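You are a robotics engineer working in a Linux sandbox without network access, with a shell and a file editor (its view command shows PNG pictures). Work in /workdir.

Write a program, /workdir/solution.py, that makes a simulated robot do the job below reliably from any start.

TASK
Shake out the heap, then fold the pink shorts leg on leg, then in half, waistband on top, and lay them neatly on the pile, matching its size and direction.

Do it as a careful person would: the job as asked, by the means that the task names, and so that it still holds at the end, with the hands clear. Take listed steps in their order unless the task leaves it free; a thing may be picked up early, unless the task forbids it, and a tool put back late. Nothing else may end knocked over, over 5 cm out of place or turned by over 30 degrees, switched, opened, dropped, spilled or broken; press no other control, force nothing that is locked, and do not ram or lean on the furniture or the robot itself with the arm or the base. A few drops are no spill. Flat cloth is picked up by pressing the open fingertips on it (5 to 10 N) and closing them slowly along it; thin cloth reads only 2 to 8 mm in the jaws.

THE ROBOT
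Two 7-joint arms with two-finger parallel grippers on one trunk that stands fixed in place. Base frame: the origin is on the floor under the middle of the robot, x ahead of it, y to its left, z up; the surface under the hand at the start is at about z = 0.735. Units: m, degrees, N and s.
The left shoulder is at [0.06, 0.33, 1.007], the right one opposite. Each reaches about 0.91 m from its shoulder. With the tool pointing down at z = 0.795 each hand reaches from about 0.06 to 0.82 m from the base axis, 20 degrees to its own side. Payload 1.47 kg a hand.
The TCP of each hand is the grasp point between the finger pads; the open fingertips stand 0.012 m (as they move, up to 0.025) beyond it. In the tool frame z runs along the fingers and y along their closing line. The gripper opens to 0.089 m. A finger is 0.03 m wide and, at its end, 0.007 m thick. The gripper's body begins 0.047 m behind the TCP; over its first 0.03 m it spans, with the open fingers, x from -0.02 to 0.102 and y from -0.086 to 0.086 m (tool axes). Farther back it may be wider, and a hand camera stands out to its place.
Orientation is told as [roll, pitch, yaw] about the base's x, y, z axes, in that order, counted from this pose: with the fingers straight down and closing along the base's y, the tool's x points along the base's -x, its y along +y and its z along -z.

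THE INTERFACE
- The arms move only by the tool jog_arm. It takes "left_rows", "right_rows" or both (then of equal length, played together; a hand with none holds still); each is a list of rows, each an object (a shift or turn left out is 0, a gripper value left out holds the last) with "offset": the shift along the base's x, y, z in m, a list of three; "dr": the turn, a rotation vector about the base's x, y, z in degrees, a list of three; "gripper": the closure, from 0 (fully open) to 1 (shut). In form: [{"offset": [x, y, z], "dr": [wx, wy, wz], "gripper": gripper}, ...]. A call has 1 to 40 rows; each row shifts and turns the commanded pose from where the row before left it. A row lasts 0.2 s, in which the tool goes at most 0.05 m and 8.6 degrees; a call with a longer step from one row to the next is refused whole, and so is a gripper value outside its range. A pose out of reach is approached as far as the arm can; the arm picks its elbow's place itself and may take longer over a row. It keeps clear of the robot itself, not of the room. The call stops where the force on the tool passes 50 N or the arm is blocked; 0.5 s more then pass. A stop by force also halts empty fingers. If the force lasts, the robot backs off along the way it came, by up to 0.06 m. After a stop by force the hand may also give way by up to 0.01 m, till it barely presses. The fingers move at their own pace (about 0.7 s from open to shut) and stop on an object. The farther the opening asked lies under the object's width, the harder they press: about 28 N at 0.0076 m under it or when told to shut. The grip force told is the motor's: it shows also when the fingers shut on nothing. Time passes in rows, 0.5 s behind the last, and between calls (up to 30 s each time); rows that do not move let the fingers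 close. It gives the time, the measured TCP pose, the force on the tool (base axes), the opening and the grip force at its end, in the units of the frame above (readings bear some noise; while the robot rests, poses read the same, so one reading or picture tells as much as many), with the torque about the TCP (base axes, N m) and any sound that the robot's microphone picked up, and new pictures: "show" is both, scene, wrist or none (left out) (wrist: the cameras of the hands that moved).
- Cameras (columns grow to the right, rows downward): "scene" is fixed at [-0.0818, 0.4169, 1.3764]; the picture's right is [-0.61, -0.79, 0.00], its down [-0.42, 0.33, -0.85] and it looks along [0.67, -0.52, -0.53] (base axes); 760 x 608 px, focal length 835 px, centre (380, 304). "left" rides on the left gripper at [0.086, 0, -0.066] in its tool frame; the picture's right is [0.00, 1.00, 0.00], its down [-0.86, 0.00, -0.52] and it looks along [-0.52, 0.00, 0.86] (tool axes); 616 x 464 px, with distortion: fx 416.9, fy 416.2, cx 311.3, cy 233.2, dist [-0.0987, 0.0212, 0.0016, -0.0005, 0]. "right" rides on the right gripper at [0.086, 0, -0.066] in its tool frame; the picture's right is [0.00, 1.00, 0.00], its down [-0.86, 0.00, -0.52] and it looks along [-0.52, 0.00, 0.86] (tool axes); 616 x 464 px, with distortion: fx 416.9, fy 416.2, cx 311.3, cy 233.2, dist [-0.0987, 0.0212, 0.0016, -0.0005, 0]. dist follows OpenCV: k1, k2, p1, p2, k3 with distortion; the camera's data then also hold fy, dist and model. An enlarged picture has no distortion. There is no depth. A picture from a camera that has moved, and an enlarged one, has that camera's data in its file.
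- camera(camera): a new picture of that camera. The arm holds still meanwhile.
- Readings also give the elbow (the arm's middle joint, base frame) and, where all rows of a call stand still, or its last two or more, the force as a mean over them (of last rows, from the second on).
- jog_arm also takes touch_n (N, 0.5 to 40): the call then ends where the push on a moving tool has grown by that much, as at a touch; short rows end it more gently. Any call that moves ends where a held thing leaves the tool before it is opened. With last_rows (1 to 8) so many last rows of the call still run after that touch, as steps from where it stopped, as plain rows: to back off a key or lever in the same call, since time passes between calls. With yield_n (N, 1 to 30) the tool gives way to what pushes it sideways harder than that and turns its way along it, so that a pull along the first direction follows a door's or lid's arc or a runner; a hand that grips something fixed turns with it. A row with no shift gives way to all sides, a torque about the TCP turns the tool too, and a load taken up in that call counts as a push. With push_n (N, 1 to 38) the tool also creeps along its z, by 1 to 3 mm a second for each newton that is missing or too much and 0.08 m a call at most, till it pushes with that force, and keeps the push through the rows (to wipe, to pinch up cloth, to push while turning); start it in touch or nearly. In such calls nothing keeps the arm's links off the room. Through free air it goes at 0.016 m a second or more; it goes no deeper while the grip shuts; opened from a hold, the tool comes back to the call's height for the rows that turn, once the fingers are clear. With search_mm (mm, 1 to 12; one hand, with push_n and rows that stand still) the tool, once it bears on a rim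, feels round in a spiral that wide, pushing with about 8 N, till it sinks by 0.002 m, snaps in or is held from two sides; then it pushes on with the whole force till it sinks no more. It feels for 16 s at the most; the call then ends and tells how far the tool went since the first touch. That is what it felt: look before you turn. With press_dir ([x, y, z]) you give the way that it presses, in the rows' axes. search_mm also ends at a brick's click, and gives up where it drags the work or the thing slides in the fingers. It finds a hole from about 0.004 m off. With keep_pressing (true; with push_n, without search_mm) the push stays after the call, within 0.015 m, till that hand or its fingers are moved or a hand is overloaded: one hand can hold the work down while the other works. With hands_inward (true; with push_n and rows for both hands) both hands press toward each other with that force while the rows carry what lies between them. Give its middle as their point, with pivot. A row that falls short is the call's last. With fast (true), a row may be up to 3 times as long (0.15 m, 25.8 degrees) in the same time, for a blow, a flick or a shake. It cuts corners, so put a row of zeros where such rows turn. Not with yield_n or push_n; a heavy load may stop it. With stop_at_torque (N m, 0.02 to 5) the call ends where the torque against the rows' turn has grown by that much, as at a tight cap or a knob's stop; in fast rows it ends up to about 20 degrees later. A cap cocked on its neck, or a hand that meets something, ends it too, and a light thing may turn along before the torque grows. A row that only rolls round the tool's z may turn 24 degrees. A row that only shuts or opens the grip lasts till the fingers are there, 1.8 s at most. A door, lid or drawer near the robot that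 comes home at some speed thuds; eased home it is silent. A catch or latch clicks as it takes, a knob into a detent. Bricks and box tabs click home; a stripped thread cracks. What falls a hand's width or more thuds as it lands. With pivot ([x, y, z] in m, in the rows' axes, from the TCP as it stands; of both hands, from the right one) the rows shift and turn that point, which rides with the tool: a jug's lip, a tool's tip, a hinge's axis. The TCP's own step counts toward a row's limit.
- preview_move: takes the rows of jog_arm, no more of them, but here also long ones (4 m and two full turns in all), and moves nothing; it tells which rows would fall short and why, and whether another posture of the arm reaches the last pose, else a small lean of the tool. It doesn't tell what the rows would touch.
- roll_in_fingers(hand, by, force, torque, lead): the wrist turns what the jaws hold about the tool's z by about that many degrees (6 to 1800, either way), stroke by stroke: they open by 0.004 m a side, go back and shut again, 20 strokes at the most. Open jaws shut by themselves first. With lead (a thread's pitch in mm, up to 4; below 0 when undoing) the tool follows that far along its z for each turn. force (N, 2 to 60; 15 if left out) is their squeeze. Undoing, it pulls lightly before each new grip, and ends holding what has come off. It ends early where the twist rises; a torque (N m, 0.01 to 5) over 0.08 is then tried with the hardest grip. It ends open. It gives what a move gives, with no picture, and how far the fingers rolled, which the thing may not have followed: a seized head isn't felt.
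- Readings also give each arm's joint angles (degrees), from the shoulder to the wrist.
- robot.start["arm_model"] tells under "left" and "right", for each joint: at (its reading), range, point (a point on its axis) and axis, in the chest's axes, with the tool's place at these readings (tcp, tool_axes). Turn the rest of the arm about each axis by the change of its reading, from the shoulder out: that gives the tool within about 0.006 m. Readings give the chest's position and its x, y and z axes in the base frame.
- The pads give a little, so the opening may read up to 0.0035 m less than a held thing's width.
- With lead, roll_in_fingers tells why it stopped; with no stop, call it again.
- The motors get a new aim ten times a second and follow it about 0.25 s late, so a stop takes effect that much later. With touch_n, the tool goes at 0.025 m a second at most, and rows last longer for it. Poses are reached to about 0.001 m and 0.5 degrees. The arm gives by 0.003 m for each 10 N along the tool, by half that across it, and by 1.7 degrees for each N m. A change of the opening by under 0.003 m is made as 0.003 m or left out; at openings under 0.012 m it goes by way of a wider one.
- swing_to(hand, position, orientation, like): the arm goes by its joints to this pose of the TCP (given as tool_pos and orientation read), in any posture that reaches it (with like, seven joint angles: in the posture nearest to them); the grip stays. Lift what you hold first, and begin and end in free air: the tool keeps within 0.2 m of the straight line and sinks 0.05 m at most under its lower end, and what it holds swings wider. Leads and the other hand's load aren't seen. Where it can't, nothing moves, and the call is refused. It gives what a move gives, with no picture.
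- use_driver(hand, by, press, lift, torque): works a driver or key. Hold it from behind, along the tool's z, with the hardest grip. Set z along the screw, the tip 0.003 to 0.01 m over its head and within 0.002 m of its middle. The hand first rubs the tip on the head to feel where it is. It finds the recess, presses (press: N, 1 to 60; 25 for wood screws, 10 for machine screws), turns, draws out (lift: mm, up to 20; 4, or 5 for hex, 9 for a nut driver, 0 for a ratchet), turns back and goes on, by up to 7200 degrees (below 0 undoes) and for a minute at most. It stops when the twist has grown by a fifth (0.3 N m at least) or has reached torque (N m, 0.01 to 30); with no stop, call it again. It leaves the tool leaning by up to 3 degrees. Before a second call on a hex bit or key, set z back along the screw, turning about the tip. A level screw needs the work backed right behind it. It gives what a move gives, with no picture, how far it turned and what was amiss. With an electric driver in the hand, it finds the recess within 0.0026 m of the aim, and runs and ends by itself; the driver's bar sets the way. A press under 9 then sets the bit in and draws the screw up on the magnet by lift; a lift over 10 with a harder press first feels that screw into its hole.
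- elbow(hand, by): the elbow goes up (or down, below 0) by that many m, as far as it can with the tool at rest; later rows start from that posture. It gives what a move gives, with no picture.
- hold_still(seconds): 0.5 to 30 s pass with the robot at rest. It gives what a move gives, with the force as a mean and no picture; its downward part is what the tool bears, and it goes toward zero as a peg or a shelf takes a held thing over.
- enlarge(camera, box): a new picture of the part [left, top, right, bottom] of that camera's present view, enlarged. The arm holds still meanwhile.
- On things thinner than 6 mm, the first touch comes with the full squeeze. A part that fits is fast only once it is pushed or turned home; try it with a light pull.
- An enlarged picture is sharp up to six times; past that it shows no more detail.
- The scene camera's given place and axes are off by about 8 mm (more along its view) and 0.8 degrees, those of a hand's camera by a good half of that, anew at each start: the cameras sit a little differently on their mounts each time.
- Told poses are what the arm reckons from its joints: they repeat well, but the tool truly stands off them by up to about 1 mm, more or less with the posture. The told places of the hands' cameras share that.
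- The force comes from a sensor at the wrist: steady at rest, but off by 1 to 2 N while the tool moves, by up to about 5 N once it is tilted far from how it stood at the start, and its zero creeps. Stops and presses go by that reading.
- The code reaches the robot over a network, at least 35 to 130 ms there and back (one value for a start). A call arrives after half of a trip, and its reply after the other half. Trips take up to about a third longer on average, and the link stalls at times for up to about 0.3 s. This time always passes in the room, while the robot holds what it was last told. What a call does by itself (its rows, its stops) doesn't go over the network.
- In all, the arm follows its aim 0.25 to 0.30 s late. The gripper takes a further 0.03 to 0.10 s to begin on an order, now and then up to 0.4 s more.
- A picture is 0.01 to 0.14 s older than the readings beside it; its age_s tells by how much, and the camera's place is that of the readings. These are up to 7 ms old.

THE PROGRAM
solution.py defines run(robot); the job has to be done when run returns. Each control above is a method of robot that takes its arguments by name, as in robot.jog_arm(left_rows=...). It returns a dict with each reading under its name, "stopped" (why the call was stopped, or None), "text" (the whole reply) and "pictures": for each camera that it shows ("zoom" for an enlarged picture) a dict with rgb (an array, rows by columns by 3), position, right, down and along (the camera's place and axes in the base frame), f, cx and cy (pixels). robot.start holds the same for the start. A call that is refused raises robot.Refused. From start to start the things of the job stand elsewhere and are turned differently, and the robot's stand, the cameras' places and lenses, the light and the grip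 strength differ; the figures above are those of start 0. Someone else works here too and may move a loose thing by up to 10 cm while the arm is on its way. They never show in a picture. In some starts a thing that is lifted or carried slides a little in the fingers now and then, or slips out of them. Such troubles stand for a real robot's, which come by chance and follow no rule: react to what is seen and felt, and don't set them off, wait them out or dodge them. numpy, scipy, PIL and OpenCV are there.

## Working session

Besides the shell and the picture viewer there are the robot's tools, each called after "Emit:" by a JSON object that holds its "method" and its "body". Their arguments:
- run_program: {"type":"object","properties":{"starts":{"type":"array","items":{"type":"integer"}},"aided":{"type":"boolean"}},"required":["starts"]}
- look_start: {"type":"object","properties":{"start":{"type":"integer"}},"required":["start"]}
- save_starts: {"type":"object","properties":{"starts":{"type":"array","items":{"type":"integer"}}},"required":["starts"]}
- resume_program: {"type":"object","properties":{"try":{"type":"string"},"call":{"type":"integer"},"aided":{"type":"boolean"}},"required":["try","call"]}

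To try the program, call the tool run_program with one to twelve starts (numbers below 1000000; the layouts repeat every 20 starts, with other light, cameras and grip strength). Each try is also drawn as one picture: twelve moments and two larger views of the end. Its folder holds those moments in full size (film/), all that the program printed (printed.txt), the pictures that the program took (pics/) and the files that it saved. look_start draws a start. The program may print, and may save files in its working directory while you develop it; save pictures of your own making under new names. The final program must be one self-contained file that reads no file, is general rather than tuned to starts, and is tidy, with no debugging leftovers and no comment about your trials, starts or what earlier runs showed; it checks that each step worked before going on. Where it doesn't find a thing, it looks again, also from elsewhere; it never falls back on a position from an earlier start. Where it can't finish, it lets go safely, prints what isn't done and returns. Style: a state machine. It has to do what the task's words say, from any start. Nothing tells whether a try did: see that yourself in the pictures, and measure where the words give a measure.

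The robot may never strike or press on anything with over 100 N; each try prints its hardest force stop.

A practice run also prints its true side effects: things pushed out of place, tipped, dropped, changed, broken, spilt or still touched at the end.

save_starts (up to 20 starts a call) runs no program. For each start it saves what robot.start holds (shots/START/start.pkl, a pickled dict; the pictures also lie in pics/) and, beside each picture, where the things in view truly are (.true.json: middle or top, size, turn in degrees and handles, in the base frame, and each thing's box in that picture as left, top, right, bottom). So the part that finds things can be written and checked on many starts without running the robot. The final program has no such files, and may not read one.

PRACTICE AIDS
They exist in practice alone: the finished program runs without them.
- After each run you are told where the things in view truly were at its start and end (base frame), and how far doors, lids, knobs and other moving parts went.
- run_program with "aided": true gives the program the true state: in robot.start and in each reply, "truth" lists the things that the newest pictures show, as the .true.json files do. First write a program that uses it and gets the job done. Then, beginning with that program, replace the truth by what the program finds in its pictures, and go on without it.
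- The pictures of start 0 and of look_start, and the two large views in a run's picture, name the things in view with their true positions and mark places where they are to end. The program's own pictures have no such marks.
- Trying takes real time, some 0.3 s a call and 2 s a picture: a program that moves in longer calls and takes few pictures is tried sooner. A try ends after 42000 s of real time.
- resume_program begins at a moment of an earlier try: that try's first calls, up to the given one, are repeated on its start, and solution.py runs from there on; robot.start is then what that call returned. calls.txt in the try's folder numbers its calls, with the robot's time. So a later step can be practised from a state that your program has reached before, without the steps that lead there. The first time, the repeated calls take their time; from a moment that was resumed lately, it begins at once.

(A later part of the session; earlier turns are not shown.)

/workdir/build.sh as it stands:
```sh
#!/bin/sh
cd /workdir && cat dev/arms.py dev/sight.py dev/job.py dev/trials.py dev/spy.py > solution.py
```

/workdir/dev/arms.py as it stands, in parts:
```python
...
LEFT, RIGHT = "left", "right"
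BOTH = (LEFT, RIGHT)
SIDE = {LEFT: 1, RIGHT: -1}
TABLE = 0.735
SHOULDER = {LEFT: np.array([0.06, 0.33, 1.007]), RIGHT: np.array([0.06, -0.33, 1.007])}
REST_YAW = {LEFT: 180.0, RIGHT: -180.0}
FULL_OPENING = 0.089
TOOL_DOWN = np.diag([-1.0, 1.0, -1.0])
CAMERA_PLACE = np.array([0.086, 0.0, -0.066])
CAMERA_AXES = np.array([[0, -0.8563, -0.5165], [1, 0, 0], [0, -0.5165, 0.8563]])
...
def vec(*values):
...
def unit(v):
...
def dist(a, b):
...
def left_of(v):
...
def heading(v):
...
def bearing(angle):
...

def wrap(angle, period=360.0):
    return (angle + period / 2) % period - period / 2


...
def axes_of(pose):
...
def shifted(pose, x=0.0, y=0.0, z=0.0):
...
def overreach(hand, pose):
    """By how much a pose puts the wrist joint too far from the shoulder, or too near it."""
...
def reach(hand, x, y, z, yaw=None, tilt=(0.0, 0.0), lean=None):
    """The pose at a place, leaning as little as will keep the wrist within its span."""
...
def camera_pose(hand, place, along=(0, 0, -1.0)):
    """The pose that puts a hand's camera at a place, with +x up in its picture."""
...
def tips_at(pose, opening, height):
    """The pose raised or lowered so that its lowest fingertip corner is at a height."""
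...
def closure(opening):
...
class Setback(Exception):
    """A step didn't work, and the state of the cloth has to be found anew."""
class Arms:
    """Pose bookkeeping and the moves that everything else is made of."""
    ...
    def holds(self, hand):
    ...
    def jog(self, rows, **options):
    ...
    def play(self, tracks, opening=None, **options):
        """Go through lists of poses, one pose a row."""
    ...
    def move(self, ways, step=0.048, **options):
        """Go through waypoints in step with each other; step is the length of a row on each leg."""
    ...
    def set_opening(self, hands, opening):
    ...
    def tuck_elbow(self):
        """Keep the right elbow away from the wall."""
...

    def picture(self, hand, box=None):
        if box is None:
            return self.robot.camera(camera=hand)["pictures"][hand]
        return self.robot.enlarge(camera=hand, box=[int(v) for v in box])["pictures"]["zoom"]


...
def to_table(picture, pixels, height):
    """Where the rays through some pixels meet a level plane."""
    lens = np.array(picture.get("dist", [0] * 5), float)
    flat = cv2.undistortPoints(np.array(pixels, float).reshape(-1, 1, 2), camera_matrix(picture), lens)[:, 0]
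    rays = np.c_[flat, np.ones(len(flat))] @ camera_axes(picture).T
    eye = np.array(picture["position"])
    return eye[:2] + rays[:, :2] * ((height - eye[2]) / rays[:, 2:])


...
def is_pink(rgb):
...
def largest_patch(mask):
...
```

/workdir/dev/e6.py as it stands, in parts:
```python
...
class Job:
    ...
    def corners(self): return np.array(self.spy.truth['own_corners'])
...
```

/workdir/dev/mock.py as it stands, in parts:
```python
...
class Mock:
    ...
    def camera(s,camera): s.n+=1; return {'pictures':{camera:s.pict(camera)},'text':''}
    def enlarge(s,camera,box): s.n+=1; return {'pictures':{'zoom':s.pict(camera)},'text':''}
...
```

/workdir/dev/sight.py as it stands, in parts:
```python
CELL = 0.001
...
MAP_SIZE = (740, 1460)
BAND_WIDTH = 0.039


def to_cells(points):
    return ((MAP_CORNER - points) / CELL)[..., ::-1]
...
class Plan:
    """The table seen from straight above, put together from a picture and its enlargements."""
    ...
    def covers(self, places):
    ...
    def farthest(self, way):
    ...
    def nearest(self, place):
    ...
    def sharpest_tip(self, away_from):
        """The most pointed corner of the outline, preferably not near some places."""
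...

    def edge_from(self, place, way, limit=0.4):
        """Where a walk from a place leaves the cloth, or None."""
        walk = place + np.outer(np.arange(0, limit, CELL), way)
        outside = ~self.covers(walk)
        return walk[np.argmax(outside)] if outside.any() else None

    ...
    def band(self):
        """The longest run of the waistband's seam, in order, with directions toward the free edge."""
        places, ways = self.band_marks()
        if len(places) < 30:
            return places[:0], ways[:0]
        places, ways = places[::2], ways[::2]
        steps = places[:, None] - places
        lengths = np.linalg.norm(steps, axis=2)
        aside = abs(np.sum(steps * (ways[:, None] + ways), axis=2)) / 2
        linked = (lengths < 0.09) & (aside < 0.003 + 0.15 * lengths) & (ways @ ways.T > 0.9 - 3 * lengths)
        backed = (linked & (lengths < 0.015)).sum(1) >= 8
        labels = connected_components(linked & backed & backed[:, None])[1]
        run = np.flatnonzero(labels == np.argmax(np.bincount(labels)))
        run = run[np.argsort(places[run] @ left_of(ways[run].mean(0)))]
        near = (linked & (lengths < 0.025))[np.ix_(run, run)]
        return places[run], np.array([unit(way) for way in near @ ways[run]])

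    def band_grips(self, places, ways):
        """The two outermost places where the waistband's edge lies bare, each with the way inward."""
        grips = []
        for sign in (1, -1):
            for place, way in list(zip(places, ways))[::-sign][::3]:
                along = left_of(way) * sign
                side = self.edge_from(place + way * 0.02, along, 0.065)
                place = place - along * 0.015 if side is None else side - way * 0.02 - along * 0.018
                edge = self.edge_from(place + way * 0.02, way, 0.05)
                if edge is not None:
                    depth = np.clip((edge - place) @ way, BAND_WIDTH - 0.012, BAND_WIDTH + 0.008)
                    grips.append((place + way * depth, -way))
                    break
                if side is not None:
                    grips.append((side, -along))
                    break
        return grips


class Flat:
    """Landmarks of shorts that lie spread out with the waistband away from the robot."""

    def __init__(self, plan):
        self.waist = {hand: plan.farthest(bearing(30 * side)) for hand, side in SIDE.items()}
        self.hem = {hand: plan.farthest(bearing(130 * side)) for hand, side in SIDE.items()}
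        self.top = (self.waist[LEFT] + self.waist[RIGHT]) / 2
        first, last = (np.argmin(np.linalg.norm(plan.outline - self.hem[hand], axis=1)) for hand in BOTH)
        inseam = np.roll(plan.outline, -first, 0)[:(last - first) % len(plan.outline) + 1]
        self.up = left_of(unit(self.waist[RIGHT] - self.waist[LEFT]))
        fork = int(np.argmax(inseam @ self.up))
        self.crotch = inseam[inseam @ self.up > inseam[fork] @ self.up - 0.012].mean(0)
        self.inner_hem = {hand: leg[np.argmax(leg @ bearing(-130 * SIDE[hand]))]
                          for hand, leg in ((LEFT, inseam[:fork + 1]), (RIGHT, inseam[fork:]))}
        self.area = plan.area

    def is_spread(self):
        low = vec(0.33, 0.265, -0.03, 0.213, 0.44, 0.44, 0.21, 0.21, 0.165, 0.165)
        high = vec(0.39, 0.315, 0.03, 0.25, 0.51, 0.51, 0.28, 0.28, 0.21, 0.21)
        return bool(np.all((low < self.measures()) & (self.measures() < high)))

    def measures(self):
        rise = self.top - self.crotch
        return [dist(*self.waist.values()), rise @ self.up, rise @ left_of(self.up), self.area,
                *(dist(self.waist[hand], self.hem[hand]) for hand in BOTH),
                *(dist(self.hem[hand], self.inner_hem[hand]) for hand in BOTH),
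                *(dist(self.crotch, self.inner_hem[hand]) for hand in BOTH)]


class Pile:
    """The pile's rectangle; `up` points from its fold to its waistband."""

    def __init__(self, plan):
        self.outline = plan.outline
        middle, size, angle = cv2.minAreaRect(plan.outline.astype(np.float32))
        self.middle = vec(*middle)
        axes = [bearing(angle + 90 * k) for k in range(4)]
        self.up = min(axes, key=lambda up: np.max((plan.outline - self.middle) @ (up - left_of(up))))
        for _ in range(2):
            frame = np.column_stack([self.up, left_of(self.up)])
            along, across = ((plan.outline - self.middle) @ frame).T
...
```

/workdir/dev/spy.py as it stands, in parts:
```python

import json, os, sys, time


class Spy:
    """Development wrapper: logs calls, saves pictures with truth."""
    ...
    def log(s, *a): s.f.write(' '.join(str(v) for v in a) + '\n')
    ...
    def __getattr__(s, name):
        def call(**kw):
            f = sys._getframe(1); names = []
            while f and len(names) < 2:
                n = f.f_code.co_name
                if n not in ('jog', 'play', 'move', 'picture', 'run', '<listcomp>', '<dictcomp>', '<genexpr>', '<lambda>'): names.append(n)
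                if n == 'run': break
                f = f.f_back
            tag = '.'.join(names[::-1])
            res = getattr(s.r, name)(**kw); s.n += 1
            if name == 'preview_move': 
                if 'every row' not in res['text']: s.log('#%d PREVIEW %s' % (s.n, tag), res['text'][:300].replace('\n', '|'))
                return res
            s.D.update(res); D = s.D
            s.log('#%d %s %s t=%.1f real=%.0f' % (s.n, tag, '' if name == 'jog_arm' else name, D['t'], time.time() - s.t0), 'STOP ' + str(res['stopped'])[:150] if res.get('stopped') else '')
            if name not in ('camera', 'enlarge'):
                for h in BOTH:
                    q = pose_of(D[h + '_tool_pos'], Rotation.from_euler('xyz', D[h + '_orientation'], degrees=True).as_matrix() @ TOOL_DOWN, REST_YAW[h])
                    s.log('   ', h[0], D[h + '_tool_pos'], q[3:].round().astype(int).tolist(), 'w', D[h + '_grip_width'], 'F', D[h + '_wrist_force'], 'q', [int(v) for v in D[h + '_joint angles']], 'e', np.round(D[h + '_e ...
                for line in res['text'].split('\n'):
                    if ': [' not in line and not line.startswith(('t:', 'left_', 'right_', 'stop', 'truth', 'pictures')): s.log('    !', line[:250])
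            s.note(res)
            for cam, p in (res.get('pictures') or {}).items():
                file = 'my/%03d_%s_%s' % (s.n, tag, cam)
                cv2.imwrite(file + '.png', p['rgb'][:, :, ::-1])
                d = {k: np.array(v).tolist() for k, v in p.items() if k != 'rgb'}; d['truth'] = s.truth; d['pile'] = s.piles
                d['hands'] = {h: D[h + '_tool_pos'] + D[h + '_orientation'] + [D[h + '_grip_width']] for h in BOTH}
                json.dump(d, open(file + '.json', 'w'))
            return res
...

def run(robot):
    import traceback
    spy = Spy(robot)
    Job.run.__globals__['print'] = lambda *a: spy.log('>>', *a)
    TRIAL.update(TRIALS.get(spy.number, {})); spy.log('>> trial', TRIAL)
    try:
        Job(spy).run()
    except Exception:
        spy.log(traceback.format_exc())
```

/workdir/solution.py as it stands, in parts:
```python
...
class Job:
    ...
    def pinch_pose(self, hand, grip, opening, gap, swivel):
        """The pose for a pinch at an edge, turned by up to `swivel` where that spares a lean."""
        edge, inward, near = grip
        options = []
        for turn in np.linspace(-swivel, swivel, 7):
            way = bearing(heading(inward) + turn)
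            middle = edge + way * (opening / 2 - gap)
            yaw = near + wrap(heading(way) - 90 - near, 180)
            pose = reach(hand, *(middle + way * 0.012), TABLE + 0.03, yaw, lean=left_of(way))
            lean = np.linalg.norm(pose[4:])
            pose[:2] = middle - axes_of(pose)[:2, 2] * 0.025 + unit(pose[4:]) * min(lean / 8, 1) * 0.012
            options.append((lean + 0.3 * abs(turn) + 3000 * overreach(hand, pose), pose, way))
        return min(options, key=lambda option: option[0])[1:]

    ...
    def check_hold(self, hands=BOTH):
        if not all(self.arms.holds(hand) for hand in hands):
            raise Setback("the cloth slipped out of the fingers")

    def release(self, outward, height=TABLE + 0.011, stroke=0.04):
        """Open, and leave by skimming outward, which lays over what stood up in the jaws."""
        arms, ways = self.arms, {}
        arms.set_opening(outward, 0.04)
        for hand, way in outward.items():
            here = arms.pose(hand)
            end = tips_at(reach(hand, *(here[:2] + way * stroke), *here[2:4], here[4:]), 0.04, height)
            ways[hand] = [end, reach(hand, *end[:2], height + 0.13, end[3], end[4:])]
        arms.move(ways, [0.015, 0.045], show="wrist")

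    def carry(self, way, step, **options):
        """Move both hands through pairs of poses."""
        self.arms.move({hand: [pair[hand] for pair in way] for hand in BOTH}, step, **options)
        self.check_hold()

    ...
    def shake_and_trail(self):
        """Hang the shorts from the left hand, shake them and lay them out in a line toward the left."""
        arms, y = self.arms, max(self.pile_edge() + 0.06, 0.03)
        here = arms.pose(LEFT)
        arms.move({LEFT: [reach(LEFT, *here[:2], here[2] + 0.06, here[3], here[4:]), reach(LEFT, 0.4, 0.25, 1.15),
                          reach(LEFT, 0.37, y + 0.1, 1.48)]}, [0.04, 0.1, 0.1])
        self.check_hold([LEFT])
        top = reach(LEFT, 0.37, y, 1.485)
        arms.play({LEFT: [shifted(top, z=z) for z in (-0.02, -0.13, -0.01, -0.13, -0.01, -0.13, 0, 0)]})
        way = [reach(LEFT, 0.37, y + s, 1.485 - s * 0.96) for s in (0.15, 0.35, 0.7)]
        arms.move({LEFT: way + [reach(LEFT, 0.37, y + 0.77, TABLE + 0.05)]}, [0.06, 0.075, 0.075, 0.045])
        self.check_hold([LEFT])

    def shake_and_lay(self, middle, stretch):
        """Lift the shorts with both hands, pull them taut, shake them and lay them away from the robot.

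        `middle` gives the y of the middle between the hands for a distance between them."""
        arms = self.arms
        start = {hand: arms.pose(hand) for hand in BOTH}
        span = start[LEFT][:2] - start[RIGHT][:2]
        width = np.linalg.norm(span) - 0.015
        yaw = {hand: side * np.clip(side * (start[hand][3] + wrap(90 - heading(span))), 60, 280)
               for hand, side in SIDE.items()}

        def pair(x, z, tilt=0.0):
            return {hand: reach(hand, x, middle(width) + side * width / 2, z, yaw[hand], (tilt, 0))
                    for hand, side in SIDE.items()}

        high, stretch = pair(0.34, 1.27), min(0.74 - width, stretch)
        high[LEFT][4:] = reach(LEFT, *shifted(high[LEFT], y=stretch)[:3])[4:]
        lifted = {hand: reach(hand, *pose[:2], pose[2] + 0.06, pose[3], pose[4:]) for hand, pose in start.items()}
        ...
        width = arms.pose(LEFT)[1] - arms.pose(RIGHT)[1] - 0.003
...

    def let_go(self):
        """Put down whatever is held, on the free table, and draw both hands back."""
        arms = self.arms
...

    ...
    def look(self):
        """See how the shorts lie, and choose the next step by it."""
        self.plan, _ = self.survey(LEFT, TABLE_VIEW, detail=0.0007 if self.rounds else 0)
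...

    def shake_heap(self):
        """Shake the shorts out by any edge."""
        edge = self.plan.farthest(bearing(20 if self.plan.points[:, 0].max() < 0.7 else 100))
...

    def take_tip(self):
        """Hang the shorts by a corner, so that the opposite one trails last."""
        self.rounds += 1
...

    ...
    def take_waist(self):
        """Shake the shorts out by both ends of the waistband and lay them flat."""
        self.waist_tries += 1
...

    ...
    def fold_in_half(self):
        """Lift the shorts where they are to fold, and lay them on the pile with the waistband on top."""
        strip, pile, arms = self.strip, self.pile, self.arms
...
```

```bash
cd /workdir && mkdir -p old && cp dev/job.py old/job_011.py && cp dev/sight.py old/sight_011.py && cp dev/arms.py old/arms_011.py && python3 - <<'E'
import re
s=open('dev/arms.py').read()
s=s.replace('''REST_YAW = {LEFT: 180.0, RIGHT: -180.0}
''','''REST_YAW = {LEFT: 180.0, RIGHT: -180.0}
PARK = {LEFT: np.array([0.42, 0.52, 1.05, 180, 0, 0]), RIGHT: np.array([0.42, -0.14, 1.05, -180, 0, 0])}
PARK_JOINTS = {LEFT: [16, -18, -37, 117, -11, 77, -17], RIGHT: [25, -14, 2, 118, 0, 76, 27]}
''')
s=s.replace('''def wrap(angle, period''','''def frame_of(up):
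    return np.column_stack([up, left_of(up)])


def within(values, low, high):
    return bool(np.all((np.array(low) < values) & (values < np.array(high))))


def wrap(angle, period''')
s=s.replace('''    def picture(self, hand, box=None):
        if box is None:
            return self.robot.camera(camera=hand)["pictures"][hand]
        return self.robot.enlarge(camera=hand, box=[int(v) for v in box])["pictures"]["zoom"]
''','''    def untwist(self):
        """Bring an empty arm whose upper arm has crept round back to its usual posture."""
        for hand in BOTH:
            if abs(self.readings[hand + "_joint angles"][2]) > 45:
                self.move({hand: [PARK[hand]]}, 0.1)
                try:
                    self.readings.update(self.robot.swing_to(hand=hand, position=PARK[hand][:3].tolist(),
                                                             orientation=[0, 0, 180], like=PARK_JOINTS[hand]))
                except self.robot.Refused as refusal:
                    print(f"The {hand} arm keeps its posture: {refusal}")

    def zoom(self, hand, box):
        return self.robot.enlarge(camera=hand, box=[int(v) for v in box])["pictures"]["zoom"]
''')
open('dev/arms.py','w').write(s)

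s=open('dev/sight.py').read()
s=s.replace('''    def edge_from(self, place''','''    def creases(self):
        """The area of sharp shading away from the outline."""
        slope = np.hypot(*np.gradient(cv2.GaussianBlur(self.shade, (0, 0), 2.5)))
        return float(np.sum(slope[cv2.erode(self.mask, np.ones((41, 41))) > 0] > 0.03)) * CELL ** 2

    def longest_flap(self):
        """How far anything narrow sticks out of the cloth's body."""
        body = cv2.morphologyEx(self.mask, cv2.MORPH_OPEN, cv2.getStructuringElement(cv2.MORPH_ELLIPSE, (51, 51)))
        return float(cv2.distanceTransform(1 - body, cv2.DIST_L2, 3)[self.mask > 0].max()) * CELL

    def edge_from(self, place''')
s=s.replace('''        """The longest run of the waistband's seam, in order, with directions toward the free edge."""''',
'''        """The longest run of the waistband's seam and the runs in line with it, in order from right to left."""''')
s=s.replace('''        run = np.flatnonzero(labels == np.argmax(np.bincount(labels)))
        run = run[np.argsort(places[run] @ left_of(ways[run].mean(0)))]
''','''        sizes = np.bincount(labels)
        longest = labels == np.argmax(sizes)
        way = unit(ways[longest].mean(0))
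        in_line = np.all(abs((places - places[longest].mean(0)) @ frame_of(way)) < (0.11, 0.32), axis=1)
        run = np.flatnonzero(longest | (in_line & (ways @ way > 0.5) & (sizes[labels] >= 10)))
        run = run[np.argsort(places[run] @ left_of(way))]
''')
s=s.replace('''                if side is not None:
                    grips.append((side, -along))
                    break
''','')
s=s.replace('''                if edge is not None:
                    depth''','''                if edge is not None and self.covers(place + way * 0.02):
                    depth''')
i=s.index('class Flat:')
s=s[:i]+'''class Flat:
    """Landmarks of shorts that lie spread out with the waistband away from the robot."""

    def __init__(self, plan):
        self.waist = {hand: plan.farthest(bearing(30 * side)) for hand, side in SIDE.items()}
        self.hem = {hand: plan.farthest(bearing(130 * side)) for hand, side in SIDE.items()}
        self.top = (self.waist[LEFT] + self.waist[RIGHT]) / 2
        first, last = (np.argmin(np.linalg.norm(plan.outline - self.hem[hand], axis=1)) for hand in BOTH)
        inseam = np.roll(plan.outline, -first, 0)[:(last - first) % len(plan.outline) + 1]
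        self.up = left_of(unit(self.waist[RIGHT] - self.waist[LEFT]))
        fork = int(np.argmax(inseam @ self.up))
        self.crotch = inseam[inseam @ self.up >= inseam[fork] @ self.up - 0.012].mean(0)
        self.inner_hem = {hand: leg[np.argmax(leg @ bearing(-130 * SIDE[hand]))]
                          for hand, leg in ((LEFT, inseam[:fork + 1]), (RIGHT, inseam[fork:]))}
        self.area = plan.area

    def is_spread(self):
        """Whether the outline is that of shorts with nothing folded over or tucked under."""
        return (within(dist(*self.waist.values()), 0.33, 0.40) and within(self.area, 0.213, 0.25)
                and within((self.top - self.crotch) @ frame_of(self.up), (0.265, -0.03), (0.315, 0.03))
                and all(within(dist(self.waist[hand], self.hem[hand]), 0.45, 0.51)
                        and within(dist(self.hem[hand], self.inner_hem[hand]), 0.22, 0.28)
                        and within(dist(self.crotch, self.inner_hem[hand]), 0.165, 0.21) for hand in BOTH))


class Pile:
    """The pile's rectangle; `up` points from its fold to its waistband."""

    def __init__(self, picture):
        self.outline = outline = Plan([picture], PILE_TOP, is_blue).outline
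        middle, _, angle = cv2.minAreaRect(outline.astype(np.float32))
        self.middle = vec(*middle)
        axes = [bearing(angle + 90 * k) for k in range(4)]
        self.up = min(axes, key=lambda up: np.max((outline - self.middle) @ (up - left_of(up))))
        for _ in range(2):
            frame = frame_of(self.up)
            along, across = ((outline - self.middle) @ frame).T
            fold = (along < along.min() + 0.02) & (abs(across - 0.015) < 0.1)
            side = (across > across.max() - 0.02) & (abs(along) < 0.1)
            self.size = vec(np.ptp(along), np.ptp(across))
            if min(fold.sum(), side.sum()) < 100 or not within(self.size, (0.24, 0.27), (0.31, 0.35)):
                raise Setback("the pile doesn't show whole")
            slope = np.polyfit(along[side], across[side], 1)[0] - np.polyfit(across[fold], along[fold], 1)[0]
            self.middle = self.middle + frame @ vec(along.max() + along.min(), across.max() + across.min()) / 2
            self.up = unit(frame @ vec(1, slope / 2))
        self.left_edge = outline[:, 1].max()

    def local(self, places):
        return (places - self.middle) @ frame_of(self.up)

    def is_under(self, place, margin):
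        return bool(np.all(abs(self.local(place)) < self.size / 2 + margin))

    def faults(self, plan):
        """What is wrong with the folded shorts on the pile."""
        spots, (seam, ways) = self.local(plan.outline), plan.band()
        low, high = spots.min(0), spots.max(0)
        checks = {
            "their edges aren't over the pile's": np.all(abs(np.r_[high, -low] - np.tile(self.size / 2, 2)) < 0.024),
            "their size isn't the pile's": within(high - low - self.size, -0.012, 0.033),
            "they aren't square": plan.area > 0.8 * np.prod(self.size),
            "something sticks out": plan.longest_flap() < 0.025,
            "they aren't smooth": plan.creases() < 0.006,
            "the waistband doesn't show on top": (len(seam) > 20 and unit(ways.mean(0)) @ self.up > 0.97
                                                  and np.median(self.local(seam)[:, 0]) > high[0] - 0.075),
        }
        return [fault for fault, fine in checks.items() if not fine]


class Strip:
    """Shorts folded leg on leg: `corner` is where the middle fold meets the waistband's edge."""

    def __init__(self, plan, up):
        self.plan, self.up = plan, up
        for _ in range(2):
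            frame = frame_of(self.up)
            along, across = (plan.outline @ frame).T
            depth = np.percentile(along, 94) - along
            fold = (depth > 0.03) & (depth < 0.25) & (across > across.max() - 0.07)
            if fold.sum() < 100:
                raise Setback("the middle fold doesn't show")
            self.corner = frame @ vec(np.percentile(along, 94), np.median(across[fold]))
            self.up = unit(frame @ vec(1, np.polyfit(along[fold], across[fold], 1)[0]))
        self.spots = (self.corner - plan.outline) @ frame_of(self.up)
        self.length, self.width = self.spots.max(0)
        self.skew = wrap(heading(self.up) - heading(up))

    def place(self, depth, offset):
        return self.corner - self.up * depth - left_of(self.up) * offset

    def edges(self, depth):
        """How far the left and the right edge are from the fold's line, at a depth below the waistband's edge."""
        offsets = self.spots[np.argsort(abs(self.spots[:, 0] - depth))[:16], 1]
        return offsets.min(), offsets.max()

    def is_folded(self):
        return (abs(self.skew) < 8 and within(vec(self.length, self.width), (0.45, 0.29), (0.495, 0.345))
                and within(self.plan.area, 0.105, 0.13) and self.plan.creases() < 0.006)

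    def is_even(self):
        """Whether the fold runs through the crotch, so that the halves are equally wide."""
        return self.edges(0.02)[1] < 0.212 and self.edges(0.36)[0] > 0.008 and self.width < 0.335
'''
s=s.replace('''BAND_WIDTH = 0.039
''','''BAND_WIDTH = 0.039
CLOTH = TABLE + 0.007
PILE_TOP = TABLE + 0.032
''')
open('dev/sight.py','w').write(s)
E
cat > dev/job.py <<'E'


TABLE_VIEW = camera_pose(LEFT, [0.355, 0.33, 1.485])
TAIL_VIEW = camera_pose(RIGHT, [0.36, 0.06, 1.25], [0, 0.15, -1])
PILE_VIEW = camera_pose(RIGHT, [0.38, -0.10, 1.46])
SPARE_VIEWS = [(RIGHT, PILE_VIEW), (RIGHT, camera_pose(RIGHT, [0.36, -0.22, 1.44], [0.12, 0, -1])),
               (LEFT, camera_pose(LEFT, [0.355, 0.45, 1.45], [0.1, 0.2, -1]))]

# Pinches to try in turn: the opening, and how far outside the place the outer pad starts.
EDGE_BITES = [(0.042, 0.008), (0.057, -0.01), (0.07, 0.012)]
HEAP_BITES = [(0.06, 0.0), (0.075, -0.018), (0.085, 0.004)]
PLEAT_BITES = [(0.06, 0.03), (0.075, 0.0375), (0.086, 0.043)]

# The hands' way (x, z) from where the hanging cloth first meets the table.
WIDE_LAY = [(0.17, 1.16), (0.20, 1.10), (0.33, 1.04), (0.50, 0.93)]
WAIST_LAY = [(0.18, 1.25), (0.30, 1.15), (0.48, 0.98)]

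TIME_LIMIT = 400
REDO_LIMIT = 200
TRIAL = {}


class Job:
    """The state machine. Each state is a method that returns the next one, or None at the end."""

    def __init__(self, robot):
        self.arms = Arms(robot)
        self.pile = self.plan = self.flat = self.strip = None
        self.tip = self.grips = self.up = self.gap = None
        self.shakes = self.rounds = self.waist_tries = self.hem_tries = 0
        self.faults = ["they aren't folded and laid on the pile"]

    def run(self):
        state = self.unwind
        while state and self.arms.readings["t"] < TIME_LIMIT:
            print(state.__name__)
            try:
                state = state()
            except (Setback, self.arms.robot.Refused) as trouble:
                print(f"Setback in {state.__name__}: {trouble}")
                self.let_go()
                state = self.look if self.pile else self.find_pile
        if state:
            self.let_go()
        print("Not done with the shorts: " + "; ".join(self.faults) if self.faults else "The shorts are on the pile.")

    def may_redo(self):
        return self.arms.readings["t"] < REDO_LIMIT

    # Seeing

    def view(self, hand, pose):
        """A picture from a pose, with the other hand out of the way unless it holds the cloth."""
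        ways = {other: [PARK[other]] for other in BOTH if not self.arms.holds(other)}
        ways[hand] = [pose]
        return self.arms.move(ways, 0.12, opening=FULL_OPENING, show="wrist")["pictures"][hand]

    def chart(self, hand, picture, height=CLOTH, detail=0.0007):
        """A plan of the pink cloth in a picture, sharpened by enlargements to `detail` metres a pixel."""
        pictures, pink = [picture], largest_patch(is_pink(picture["rgb"]))
        if pink.any():
            size = vec(*pink.shape[::-1])
            tile = size * detail * picture["f"] / (picture["position"][2] - height)
            box = cv2.boundingRect(pink)
            first, last = vec(*box[:2]) - 12, vec(*box[:2]) + box[2:] + 12 - tile
            counts = 1 + np.ceil(np.maximum(last - first, 0) / (tile - 16)).astype(int)
            for column in np.linspace(first[0], last[0], counts[0]):
                for row in np.linspace(first[1], last[1], counts[1]):
                    corner = np.clip([column, row], 0, size - tile)
                    pictures.append(self.arms.zoom(hand, [*corner, *(corner + tile)]))
        return Plan(pictures, height)

    def search(self, views, read):
        """What `read` makes of the first view that shows the thing."""
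        for hand, pose in views[:-1]:
            try:
                return read(hand, self.view(hand, pose))
            except Setback as trouble:
                print(f"Looking again: {trouble}")
        return read(views[-1][0], self.view(*views[-1]))

    def glance(self, hand, pose):
        return Plan([self.view(hand, pose)], CLOTH)

    # Handling

    def pinch_pose(self, hand, grip, opening, gap, swivel):
        """The pose for a pinch at an edge, turned by up to `swivel` where that spares a lean."""
        edge, inward, near = grip
        options = []
        for turn in np.linspace(-swivel, swivel, 7):
            way = bearing(heading(inward) + turn)
            middle = edge + way * (opening / 2 - gap)
            yaw = near + wrap(heading(way) - 90 - near, 180)
            pose = reach(hand, *(middle + way * 0.012), TABLE + 0.03, yaw, lean=left_of(way))
            lean = np.linalg.norm(pose[4:])
            pose[:2] = middle - axes_of(pose)[:2, 2] * 0.025 + unit(pose[4:]) * min(lean / 8, 1) * 0.012
            options.append((lean + 0.3 * abs(turn) + 3000 * overreach(hand, pose), pose, way))
        return min(options, key=lambda option: option[0])[1:]

    def pinch(self, grips, bites, swivel=0, thickness=0.0):
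        """Press the open fingertips on the cloth and close them along it, till they hold `thickness`.

        A grip is (place, way into the cloth, yaw to stay near). At an edge the inner pad stays
        where it is, and the outer one sweeps the cloth against it."""
        arms = self.arms
        for opening, gap in bites:
            ways, rows = {}, {}
            on_pile = [hand for hand, grip in grips.items() if self.pile.is_under(grip[0] + grip[1] * 0.02, 0.025)]
            for hand, grip in grips.items():
                pose, way = self.pinch_pose(hand, grip, opening, gap, swivel)
                low = tips_at(pose, opening, PILE_TOP + 0.016 if hand in on_pile else TABLE + 0.011)
                above, here = reach(hand, *low[:2], 0.86, low[3], low[4:]), arms.pose(hand)
                clear = reach(hand, min(low[0], 0.46), (here[1] + low[1]) / 2, 1.04, (here[3] + low[3]) / 2)
                ways[hand] = [clear if here[2] > 1.1 else vec(*here[:2], max(here[2], 0.8), *here[3:]), above, low]
                sweep = [*(way * (opening / 2 - 0.003) / 6 * (bites is EDGE_BITES)), 0.0]
                rows[hand] = [{}] * (14 if on_pile else 5)
                rows[hand] += [{"gripper": closure(opening * k / 6), "offset": sweep} for k in range(5, -1, -1)] + [{}]
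            arms.move(ways, [0.12, 0.1, 0.04], opening=opening)
            arms.jog(rows, push_n=7, press_dir=[0, 0, -1])
            grips = {hand: grip for hand, grip in grips.items()
                     if not arms.holds(hand) or arms.opening(hand) < thickness}
            if not grips:
                return
            arms.set_opening(grips, opening)
        raise Setback("the fingers caught too little cloth")

    def pinch_pair(self, left, right, near):
        """Pinch two edges so that neither wrist has far to turn when the hands come side by side."""
        turn = wrap(90 - heading(left[0] - right[0]))
        self.pinch({LEFT: (*left, near[0] - turn / 2), RIGHT: (*right, near[1] - turn / 2)}, EDGE_BITES, swivel=45)

    def check_hold(self, hands=BOTH):
        if not all(self.arms.holds(hand) for hand in hands):
            raise Setback("the cloth slipped out of the fingers")

    def release(self, outward, height=TABLE + 0.011, stroke=0.04):
        """Open, and leave by skimming outward, which lays over what stood up in the jaws."""
        arms, ways = self.arms, {}
        arms.set_opening(outward, 0.04)
        for hand, way in outward.items():
            here = arms.pose(hand)
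            end = tips_at(reach(hand, *(here[:2] + way * stroke), *here[2:4], here[4:]), 0.04, height)
            ways[hand] = [end, reach(hand, *end[:2], height + 0.13, end[3], end[4:])]
        arms.move(ways, [0.015, 0.045])

    def carry(self, way, step, **options):
        """Move both hands through pairs of poses."""
        self.arms.move({hand: [pair[hand] for pair in way] for hand in BOTH}, step, **options)
        self.check_hold()

    def turn_over(self, ends, height, lead=None):
        """Carry corners in low arcs to places just above the cloth; each end is (place, turn)."""
        tracks = {}
        for hand, (place, turn) in ends.items():
            here = self.arms.pose(hand)
            end = tips_at(reach(hand, *place, TABLE + 0.035, here[3] + turn, lean=vec(1, 0)), 0.004, TABLE + 0.013)
            tracks[hand] = []
            for phase in np.linspace(0, 1, 16)[1:-1]:
                share = ((1 - np.cos(np.pi * phase)) / 2) ** (0.65 if hand == lead else 1)
                pose = shifted(here + (end - here) * share, z=height * np.sin(np.pi * phase))
                tracks[hand].append(reach(hand, *pose[:4], pose[4:]))
            tracks[hand] += [shifted(end, z=0.006), end]
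        self.arms.play(tracks)
        self.check_hold(ends)

    def shake_and_trail(self):
        """Hang the shorts from the left hand, shake them and lay them out in a line toward the left."""
        arms, y = self.arms, max(self.pile.left_edge + 0.06, 0.03)
        here = arms.pose(LEFT)
        arms.move({LEFT: [reach(LEFT, *here[:2], here[2] + 0.06, here[3], here[4:]), reach(LEFT, 0.4, 0.25, 1.15),
                          reach(LEFT, 0.37, y + 0.1, 1.48)]}, [0.04, 0.1, 0.1])
        self.check_hold([LEFT])
        top = reach(LEFT, 0.37, y, 1.485)
        arms.play({LEFT: [shifted(top, z=z) for z in (-0.02, -0.13, -0.01, -0.13, -0.01, -0.13, 0, 0)]})
        way = [reach(LEFT, 0.37, y + s, 1.485 - s * 0.96) for s in (0.15, 0.35, 0.7)]
        arms.move({LEFT: way + [reach(LEFT, 0.37, y + 0.77, TABLE + 0.05)]}, [0.06, 0.075, 0.075, 0.045])
        self.check_hold([LEFT])

    def shake_and_lay(self, middle, lay):
        """Lift the shorts with both hands, pull them taut, shake them and lay them away from the robot.

        `middle` gives the y of the middle between the hands for a distance between them."""
        arms = self.arms
        start = {hand: arms.pose(hand) for hand in BOTH}
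        span = start[LEFT][:2] - start[RIGHT][:2]
        width = np.linalg.norm(span) - 0.015
        yaw = {hand: side * np.clip(side * (start[hand][3] + wrap(90 - heading(span))), 60, 280)
               for hand, side in SIDE.items()}

        def pair(x, z, tilt=0.0):
            return {hand: reach(hand, x, middle(width) + side * width / 2, z, yaw[hand], (tilt, 0))
                    for hand, side in SIDE.items()}

        high, stretch = pair(0.34, 1.27), np.clip(0.74 - width, 0.005, 0.18)
        high[LEFT][4:] = reach(LEFT, *shifted(high[LEFT], y=stretch)[:3])[4:]
        lifted = {hand: reach(hand, *pose[:2], pose[2] + 0.06, pose[3], pose[4:]) for hand, pose in start.items()}
        self.carry([lifted, pair(0.42, 1.03), high], [0.04, 0.09, 0.09])
        arms.move({LEFT: [shifted(arms.pose(LEFT), y=stretch)]}, 0.005, touch_n=2.5)
        width = arms.pose(LEFT)[1] - arms.pose(RIGHT)[1] - 0.003
        self.carry([pair(0.32, 1.29), pair(0.39, 1.24)] * 3 + [pair(0.32, 1.29)], [0.06] + [0.12] * 6)
        down = {hand: tips_at(pose, 0.004, TABLE + 0.012) for hand, pose in pair(0.68, TABLE + 0.04, 15).items()}
        way = [pair(x, z, max(0.0, 40 * (x - 0.3))) for x, z in lay + [(0.65, TABLE + 0.08)]]
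        self.carry(way + [down], [0.06] + [0.046] * len(lay) + [0.03])

    def lay_wide(self):
        """Lay the shorts out between two far corners, which bares the waistband."""
        edge = self.pile.left_edge
        self.shake_and_lay(lambda width: max(0.05, edge + (0.07 if width > 0.55 else 0.13)) + width / 2, WIDE_LAY)
        self.release({LEFT: bearing(70), RIGHT: bearing(-50)})

    def let_go(self):
        """Put down whatever is held, on the free table, and draw both hands back."""
        arms = self.arms

        def withdraw(hand):
            arms.set_opening([hand], 0.06)
            here = arms.pose(hand)
            above = reach(hand, *here[:2], max(here[2], TABLE + 0.15), here[3], here[4:])
            arms.move({hand: [above, PARK[hand]]}, [0.04, 0.1])

        def put_down(hands):
            poses = {hand: arms.pose(hand) for hand in hands}
            shift = vec(0.45, 0.27) - np.mean([pose[:2] for pose in poses.values()], axis=0)
            arms.move({hand: [reach(hand, *(pose[:2] + shift), z, pose[3]) for z in (max(pose[2], 1.1), TABLE + 0.11)]
                       for hand, pose in poses.items()})

        holding = [hand for hand in BOTH if arms.holds(hand) and arms.pose(hand)[2] > TABLE + 0.16]
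        steps = [(withdraw, hand) for hand in BOTH if hand not in holding]
        steps += [(put_down, holding)] * bool(holding) + [(withdraw, hand) for hand in holding]
        for step, hands in steps:
            try:
                step(hands)
            except (Setback, arms.robot.Refused) as trouble:
                print(f"Setback while letting go: {trouble}")

    # States

    def unwind(self):
        """Turn both wrists the way that their joints allow."""
        self.arms.move({hand: [vec(*PARK[hand][:3], 90 * side, 0, 0)] for hand, side in SIDE.items()}, 0.1)
        return self.find_pile

    def find_pile(self):
        self.pile = self.search(SPARE_VIEWS[:2], lambda hand, picture: Pile(picture))
        return self.look

    def look(self):
        """See how the shorts lie, and choose the next step by it."""
        self.plan = plan = self.search([(LEFT, TABLE_VIEW)] + SPARE_VIEWS, self.chart)
        self.arms.untwist()
        self.arms.tuck_elbow()
        if not self.shakes or plan.area < 0.105:
            return self.shake_heap
        self.flat = flat = Flat(plan)
        if (flat.is_spread() and abs(heading(flat.up)) < 12 and within(flat.top[0], 0.66, 0.77)
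                and within(flat.crotch[1], self.pile.left_edge + 0.315, 0.38)):
            return self.spread_legs
        seam, ways = plan.band()
        self.grips = plan.band_grips(seam, ways)
        if len(self.grips) == 2 and dist(self.grips[0][0], self.grips[1][0]) > 0.235 and self.waist_tries < 3:
            return self.take_waist
        if np.ptp(plan.outline[:, 1]) > 0.56 and np.ptp(plan.outline[:, 0]) > 0.3 and self.hem_tries < 2:
            return self.take_hems
        self.tip = plan.sharpest_tip(seam)
        return self.take_tip if self.rounds % 2 else self.shake_heap

    def shake_heap(self):
        """Shake the shorts out by any edge."""
        plan = self.plan
        edge = plan.farthest(bearing((20, 100, 60, 150)[self.shakes % 4]))
        if edge[0] > 0.72 or edge[1] < self.pile.left_edge + 0.05:
            edge = plan.farthest(bearing(90))
        self.shakes += 1
        inward = plan.inward(edge)
        self.pinch({LEFT: (edge + inward * 0.025 * self.pile.is_under(edge, 0.03), inward, 180)}, HEAP_BITES, swivel=45)
        self.shake_and_trail()
        self.release({LEFT: vec(0, 1)}, TABLE + 0.025, 0.03)
        self.plan = self.glance(LEFT, TABLE_VIEW)
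        self.tip = self.plan.farthest(vec(0, -1))
        return self.take_tip

    def take_tip(self):
        """Hang the shorts by a corner, so that the opposite one trails last."""
        self.rounds += 1
        self.waist_tries = self.hem_tries = 0
        self.pinch({LEFT: (self.tip, self.plan.inward(self.tip), 180)}, EDGE_BITES, swivel=45)
        self.shake_and_trail()
        return self.take_tail

    def take_tail(self):
        """Take the trailing corner too. A short trail means that the left hand holds no far corner."""
        self.plan = self.glance(RIGHT, TAIL_VIEW)
        self.tip = self.plan.farthest(vec(0, -1))
        if dist(self.tip, self.arms.pose(LEFT)[:2]) < 0.53 and self.rounds % 3:
            self.release({LEFT: vec(0, 1)}, TABLE + 0.025, 0.03)
            self.arms.move({hand: [PARK[hand]] for hand in BOTH}, 0.1)
            return self.take_tip
        self.pinch({RIGHT: (self.tip, self.plan.inward(self.tip), -180)}, EDGE_BITES, swivel=45)
        self.lay_wide()
        return self.look

    def take_hems(self):
        """Lay the shorts out anew by both outer hem corners.

        A notch in the far edge is the crotch, between the hems. A straight far edge is a diagonal,
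        and the hem of the leg that hangs from its waist corner is nearest to the robot."""
        self.hem_tries += 1
        plan = self.plan
        left, right = (plan.farthest(bearing(65 * side)) for side in SIDE.values())
        middle, near = (left + right) / 2, plan.farthest(vec(-1, 0))
        if plan.covers(middle) or dist(plan.nearest(middle), middle) < 0.04:
            left, right = (left, near) if near[1] < middle[1] else (near, right)
        self.pinch_pair((left, plan.inward(left)), (right, plan.inward(right)), (180, -180))
        self.lay_wide()
        return self.look

    def take_waist(self):
        """Shake the shorts out by both ends of the waistband and lay them flat."""
        self.waist_tries += 1
        right, left = sorted(self.grips, key=lambda grip: heading(grip[0] + vec(0.3, 0)))
        self.pinch_pair(left, right, (160, -160 if dist(left[0], right[0]) > 0.265 else -200))
        self.shake_and_lay(lambda width: max(0.27, self.pile.left_edge + 0.35), WAIST_LAY)
        self.release({hand: vec(1, 0) for hand in BOTH}, stroke=0.05)
        return self.look

    def spread_legs(self):
        """Draw the hems apart till the legs lie smooth, each as wide of the middle as the pile is wide."""
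        flat, arms = self.flat, self.arms
        self.up = up = unit(flat.up + unit(flat.top - flat.crotch))
        grips, places = {}, {}
        for hand, side in SIDE.items():
            seam = unit(flat.waist[hand] - flat.hem[hand])
            edge = self.plan.nearest(flat.hem[hand] + seam * 0.02 + left_of(seam) * side * 0.02)
            grips[hand] = (edge, -left_of(seam) * side, REST_YAW[hand])
            aside = self.pile.size[1] + 0.003 - abs((flat.waist[hand] - flat.top) @ left_of(up))
            drop = np.sqrt((dist(edge, flat.waist[hand]) - 0.005) ** 2 - aside ** 2)
            places[hand] = flat.waist[hand] + left_of(up) * side * aside - up * drop
        self.pinch(grips, EDGE_BITES, swivel=15)
        here = {hand: arms.pose(hand) for hand in BOTH}
        ends = {hand: tips_at(reach(hand, *places[hand], *here[hand][2:4], here[hand][4:]), 0.004, TABLE + 0.011)
                for hand in BOTH}
        self.carry([{hand: shifted((here[hand] + ends[hand]) / 2, z=0.012) for hand in BOTH}, ends], 0.012)
        self.release({RIGHT: -left_of(up)}, stroke=TRIAL.get("skim", 0.02))
        self.gap = (places[LEFT] + places[RIGHT]) / 2 + up * TRIAL.get("ahead", 0.04) + left_of(up) * 0.004
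        return self.hand_over

    def hand_over(self):
        """Bring the left hem between the legs, where the right hand can reach it."""
        self.arms.move({RIGHT: [vec(0.36, -0.05, 0.9, -180, 0, 0)]}, 0.1)
        self.turn_over({LEFT: (self.gap, 32)}, 0.09)
        self.release({LEFT: -left_of(self.up)}, stroke=0.025)
        return self.fold_legs

    def fold_legs(self):
        """Lay the left leg on the right one, by its waist corner and its hem corner."""
        plan, up, left = self.glance(LEFT, TABLE_VIEW), self.up, left_of(self.up)
        flat = Flat(plan)
        seam = unit(flat.waist[LEFT] - self.gap)
        inward, inside = left_of(seam), self.gap + left_of(seam) * 0.015 + seam * 0.005
        side = plan.edge_from(inside, -inward, 0.06) if plan.covers(inside) else None
        hem = None if side is None else plan.edge_from(side + inward * 0.012, -seam, 0.07)
        if hem is None:
            raise Setback("the hem's corner doesn't lie between the legs")
        self.pinch({LEFT: (flat.waist[LEFT] - up * 0.02 + left * 0.002, -left, 180),
                    RIGHT: (hem + seam * 0.02 - inward * 0.012, inward, -180)}, EDGE_BITES)
        lower_seam = unit(flat.waist[RIGHT] - flat.hem[RIGHT])
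        self.turn_over({LEFT: (flat.waist[RIGHT] - up * 0.015 + left * 0.017, 0),
                        RIGHT: (flat.hem[RIGHT] + lower_seam * 0.02 + left_of(lower_seam) * 0.018,
                                wrap(heading(lower_seam) - heading(seam)))}, 0.1, lead=RIGHT)
        self.release({hand: -left for hand in BOTH}, TABLE + TRIAL.get("skim_z", 0.015), 0.035)
        return self.check_strip

    def check_strip(self):
        """See that leg lies on leg, and where the pile is now."""
        self.arms.move({LEFT: [reach(LEFT, 0.5, 0.35, 0.98)], RIGHT: [PARK[RIGHT]]}, 0.1)
        self.pile, self.plan = self.search(SPARE_VIEWS[:2], lambda hand, picture: (
            Pile(picture), self.chart(hand, picture, CLOTH + 0.003)))
        self.strip = Strip(self.plan, self.up)
        if (self.strip.is_folded() and self.strip.is_even() and not TRIAL.pop("redo_strip", 0)) or not self.may_redo():
            return self.fold_in_half
        self.arms.move({RIGHT: [PARK[RIGHT]]}, 0.1)
        return self.shake_heap

    def fold_in_half(self):
        """Lift the shorts where they are to fold, and lay them on the pile with the waistband on top."""
        strip, pile, arms = self.strip, self.pile, self.arms
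        depth, yaw = pile.size[0] - 0.014, {LEFT: 266, RIGHT: -90}
        offsets = {LEFT: 0.04, RIGHT: strip.edges(depth)[1] - TRIAL.get("inset", 0.022)}
        self.pinch({hand: (strip.place(depth, offsets[hand]), -strip.up, yaw[hand]) for hand in BOTH},
                   PLEAT_BITES, thickness=0.005)
        offsets[RIGHT] = offsets[LEFT] + dist(*(arms.pose(hand)[:2] for hand in BOTH))

        def pair(place, z, up, tilt=0.0):
            return {hand: reach(hand, *(place - left_of(up) * offsets[hand]), z,
                                min(yaw[hand] + heading(up), yaw[LEFT]), up * tilt) for hand in BOTH}

        start, up = strip.place(depth, 0), bearing(heading(pile.up) - 1)
        end = pile.middle + left_of(up) * (strip.width / 2 - 0.008) - up * (pile.size[0] / 2 - 0.038)
        self.carry([pair(start, 0.9, strip.up), pair(start, 1.07, strip.up, 10)], 0.04)
        arms.tuck_elbow()
        self.carry([pair((start + end + up * 0.26) / 2, 1.08, up, 25), pair(end + up * 0.26, 1.055, up, 42)], 0.04)
        arms.tuck_elbow()
        self.carry([pair(end + up * 0.19, 0.995, up, 35), pair(end + up * 0.03, 0.84, up, 5)], [0.03, 0.035])
        down = {hand: tips_at(pose, 0.008, PILE_TOP + 0.018) for hand, pose in pair(end, PILE_TOP + 0.04, up).items()}
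        self.carry([down], 0.012, touch_n=12)
        self.release({hand: -up for hand in BOTH}, PILE_TOP + 0.02, TRIAL.get("last_skim", 0.035))
        return self.check_result

    def check_result(self):
        """Measure the shorts against the pile, and begin again if they aren't neat."""
        self.arms.move({LEFT: [reach(LEFT, 0.42, 0.2, 1.0, 230)], RIGHT: [reach(RIGHT, 0.42, -0.25, 1.0, -130)]}, 0.1)
        self.plan = self.chart(RIGHT, self.view(RIGHT, PILE_VIEW), PILE_TOP + 0.014, 0.0006)
        self.faults = self.pile.faults(self.plan) + TRIAL.pop("redo_result", [])
        if not self.faults or not self.may_redo():
            return None
        print("Beginning again: " + "; ".join(self.faults))
        self.faults = ["they aren't folded and laid on the pile"]
        self.arms.move({RIGHT: [PARK[RIGHT]]}, 0.1)
        return self.shake_heap
E
python3 - <<'E'
s=open('/workdir/dev/spy.py').read()
s=s.replace("""            res = getattr(s.r, name)(**kw); s.n += 1
""","""            if name == 'jog_arm' and 'show' not in kw and re.search(SHOW, tag) and not (tag.endswith('pinch') and 'push_n' not in kw) and 'set_opening' not in tag: kw['show'] = 'wrist'
            res = getattr(s.r, name)(**kw); s.n += 1
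""")
s=s.replace("import json, os, sys, time\n","import json, os, re, sys, time\nSHOW = r'(spread_legs|hand_over|fold_legs|fold_in_half)\\.(pinch|release|turn_over)|fold_in_half.carry'\n")
s=s.replace("'jog', 'play', 'move', 'picture', 'run',","'jog', 'play', 'move', 'zoom', 'search', 'glance', 'lay_wide', 'pinch_pair', 'run',")
s=s[:s.index("def run(robot):")]+'''def run(robot):
    import traceback
    spy = Spy(robot)
    TRIAL.update(TRIALS.get(spy.number, {})); spy.log('>> trial', TRIAL)
    job = Job(spy); last = [None]
    def say(*a):
        r = lambda v: np.round(v, 3).tolist()
        try:
            if last[0] == 'find_pile': spy.log('>> pile', r(job.pile.middle), round(heading(job.pile.up), 1), r(job.pile.size))
            if last[0] == 'look' and job.flat and job.flat.area > 0.2:
                f = job.flat; spy.log('>> flat', r([dist(*f.waist.values()), *((f.top - f.crotch) @ frame_of(f.up)), f.area] + [dist(p[h], q[h]) for p, q in ((f.waist, f.hem), (f.hem, f.inner_hem)) for h in BOTH]))
            if last[0] == 'check_strip':
                t = job.strip; spy.log('>> strip', r([t.skew, t.length, t.width, t.plan.area, t.plan.creases(), t.edges(0.02)[1], t.edges(0.36)[0]]))
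            if last[0] == 'check_result':
                p = job.pile.local(job.plan.outline); spy.log('>> result', r(p.min(0)), r(p.max(0)), r(np.ptp(p, axis=0) - job.pile.size), r([job.plan.area, job.plan.creases(), job.plan.longest_flap()]))
        except Exception as e: spy.log('>> spy', repr(e))
        last[0] = a[0]; spy.log('>>', *a)
    Job.run.__globals__['print'] = say
    try:
        job.run()
    except Exception:
        spy.log(traceback.format_exc())
'''
open('/workdir/dev/spy.py','w').write(s)
E
cat > dev/trials.py <<'E'


TRIALS = {25: dict(skim_z=0.022), 26: dict(skim_z=0.022, last_skim=0.02), 27: dict(last_skim=0.02, inset=0.012), 28: dict(ahead=0.025, inset=0.012),
          29: dict(ahead=0.025, inset=0.03), 30: dict(skim=0.035), 31: dict(skim=0.035, inset=0.03), 32: dict(redo_strip=1), 33: dict(redo_result=['trial'])}
E
./build.sh; python3 /tmp/b2.py $(for s in 6 9 13 19 20; do ls runs/011_start$s/my/*look.survey_left.png | tail -2 | head -1; done) runs/011_start16/my/0[6]*look.survey_left.png runs/011_start17/my/{047,078,129,174}_look.survey_left.png runs/011_start21/my/047_look.survey_left.png runs/011_start23/my/{047,078}_look.survey_left.png runs/011_start22/my/047_look.survey_left.png runs/011_start13/my/088_fold_legs.survey_left.png
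```

```text
(no output)
```

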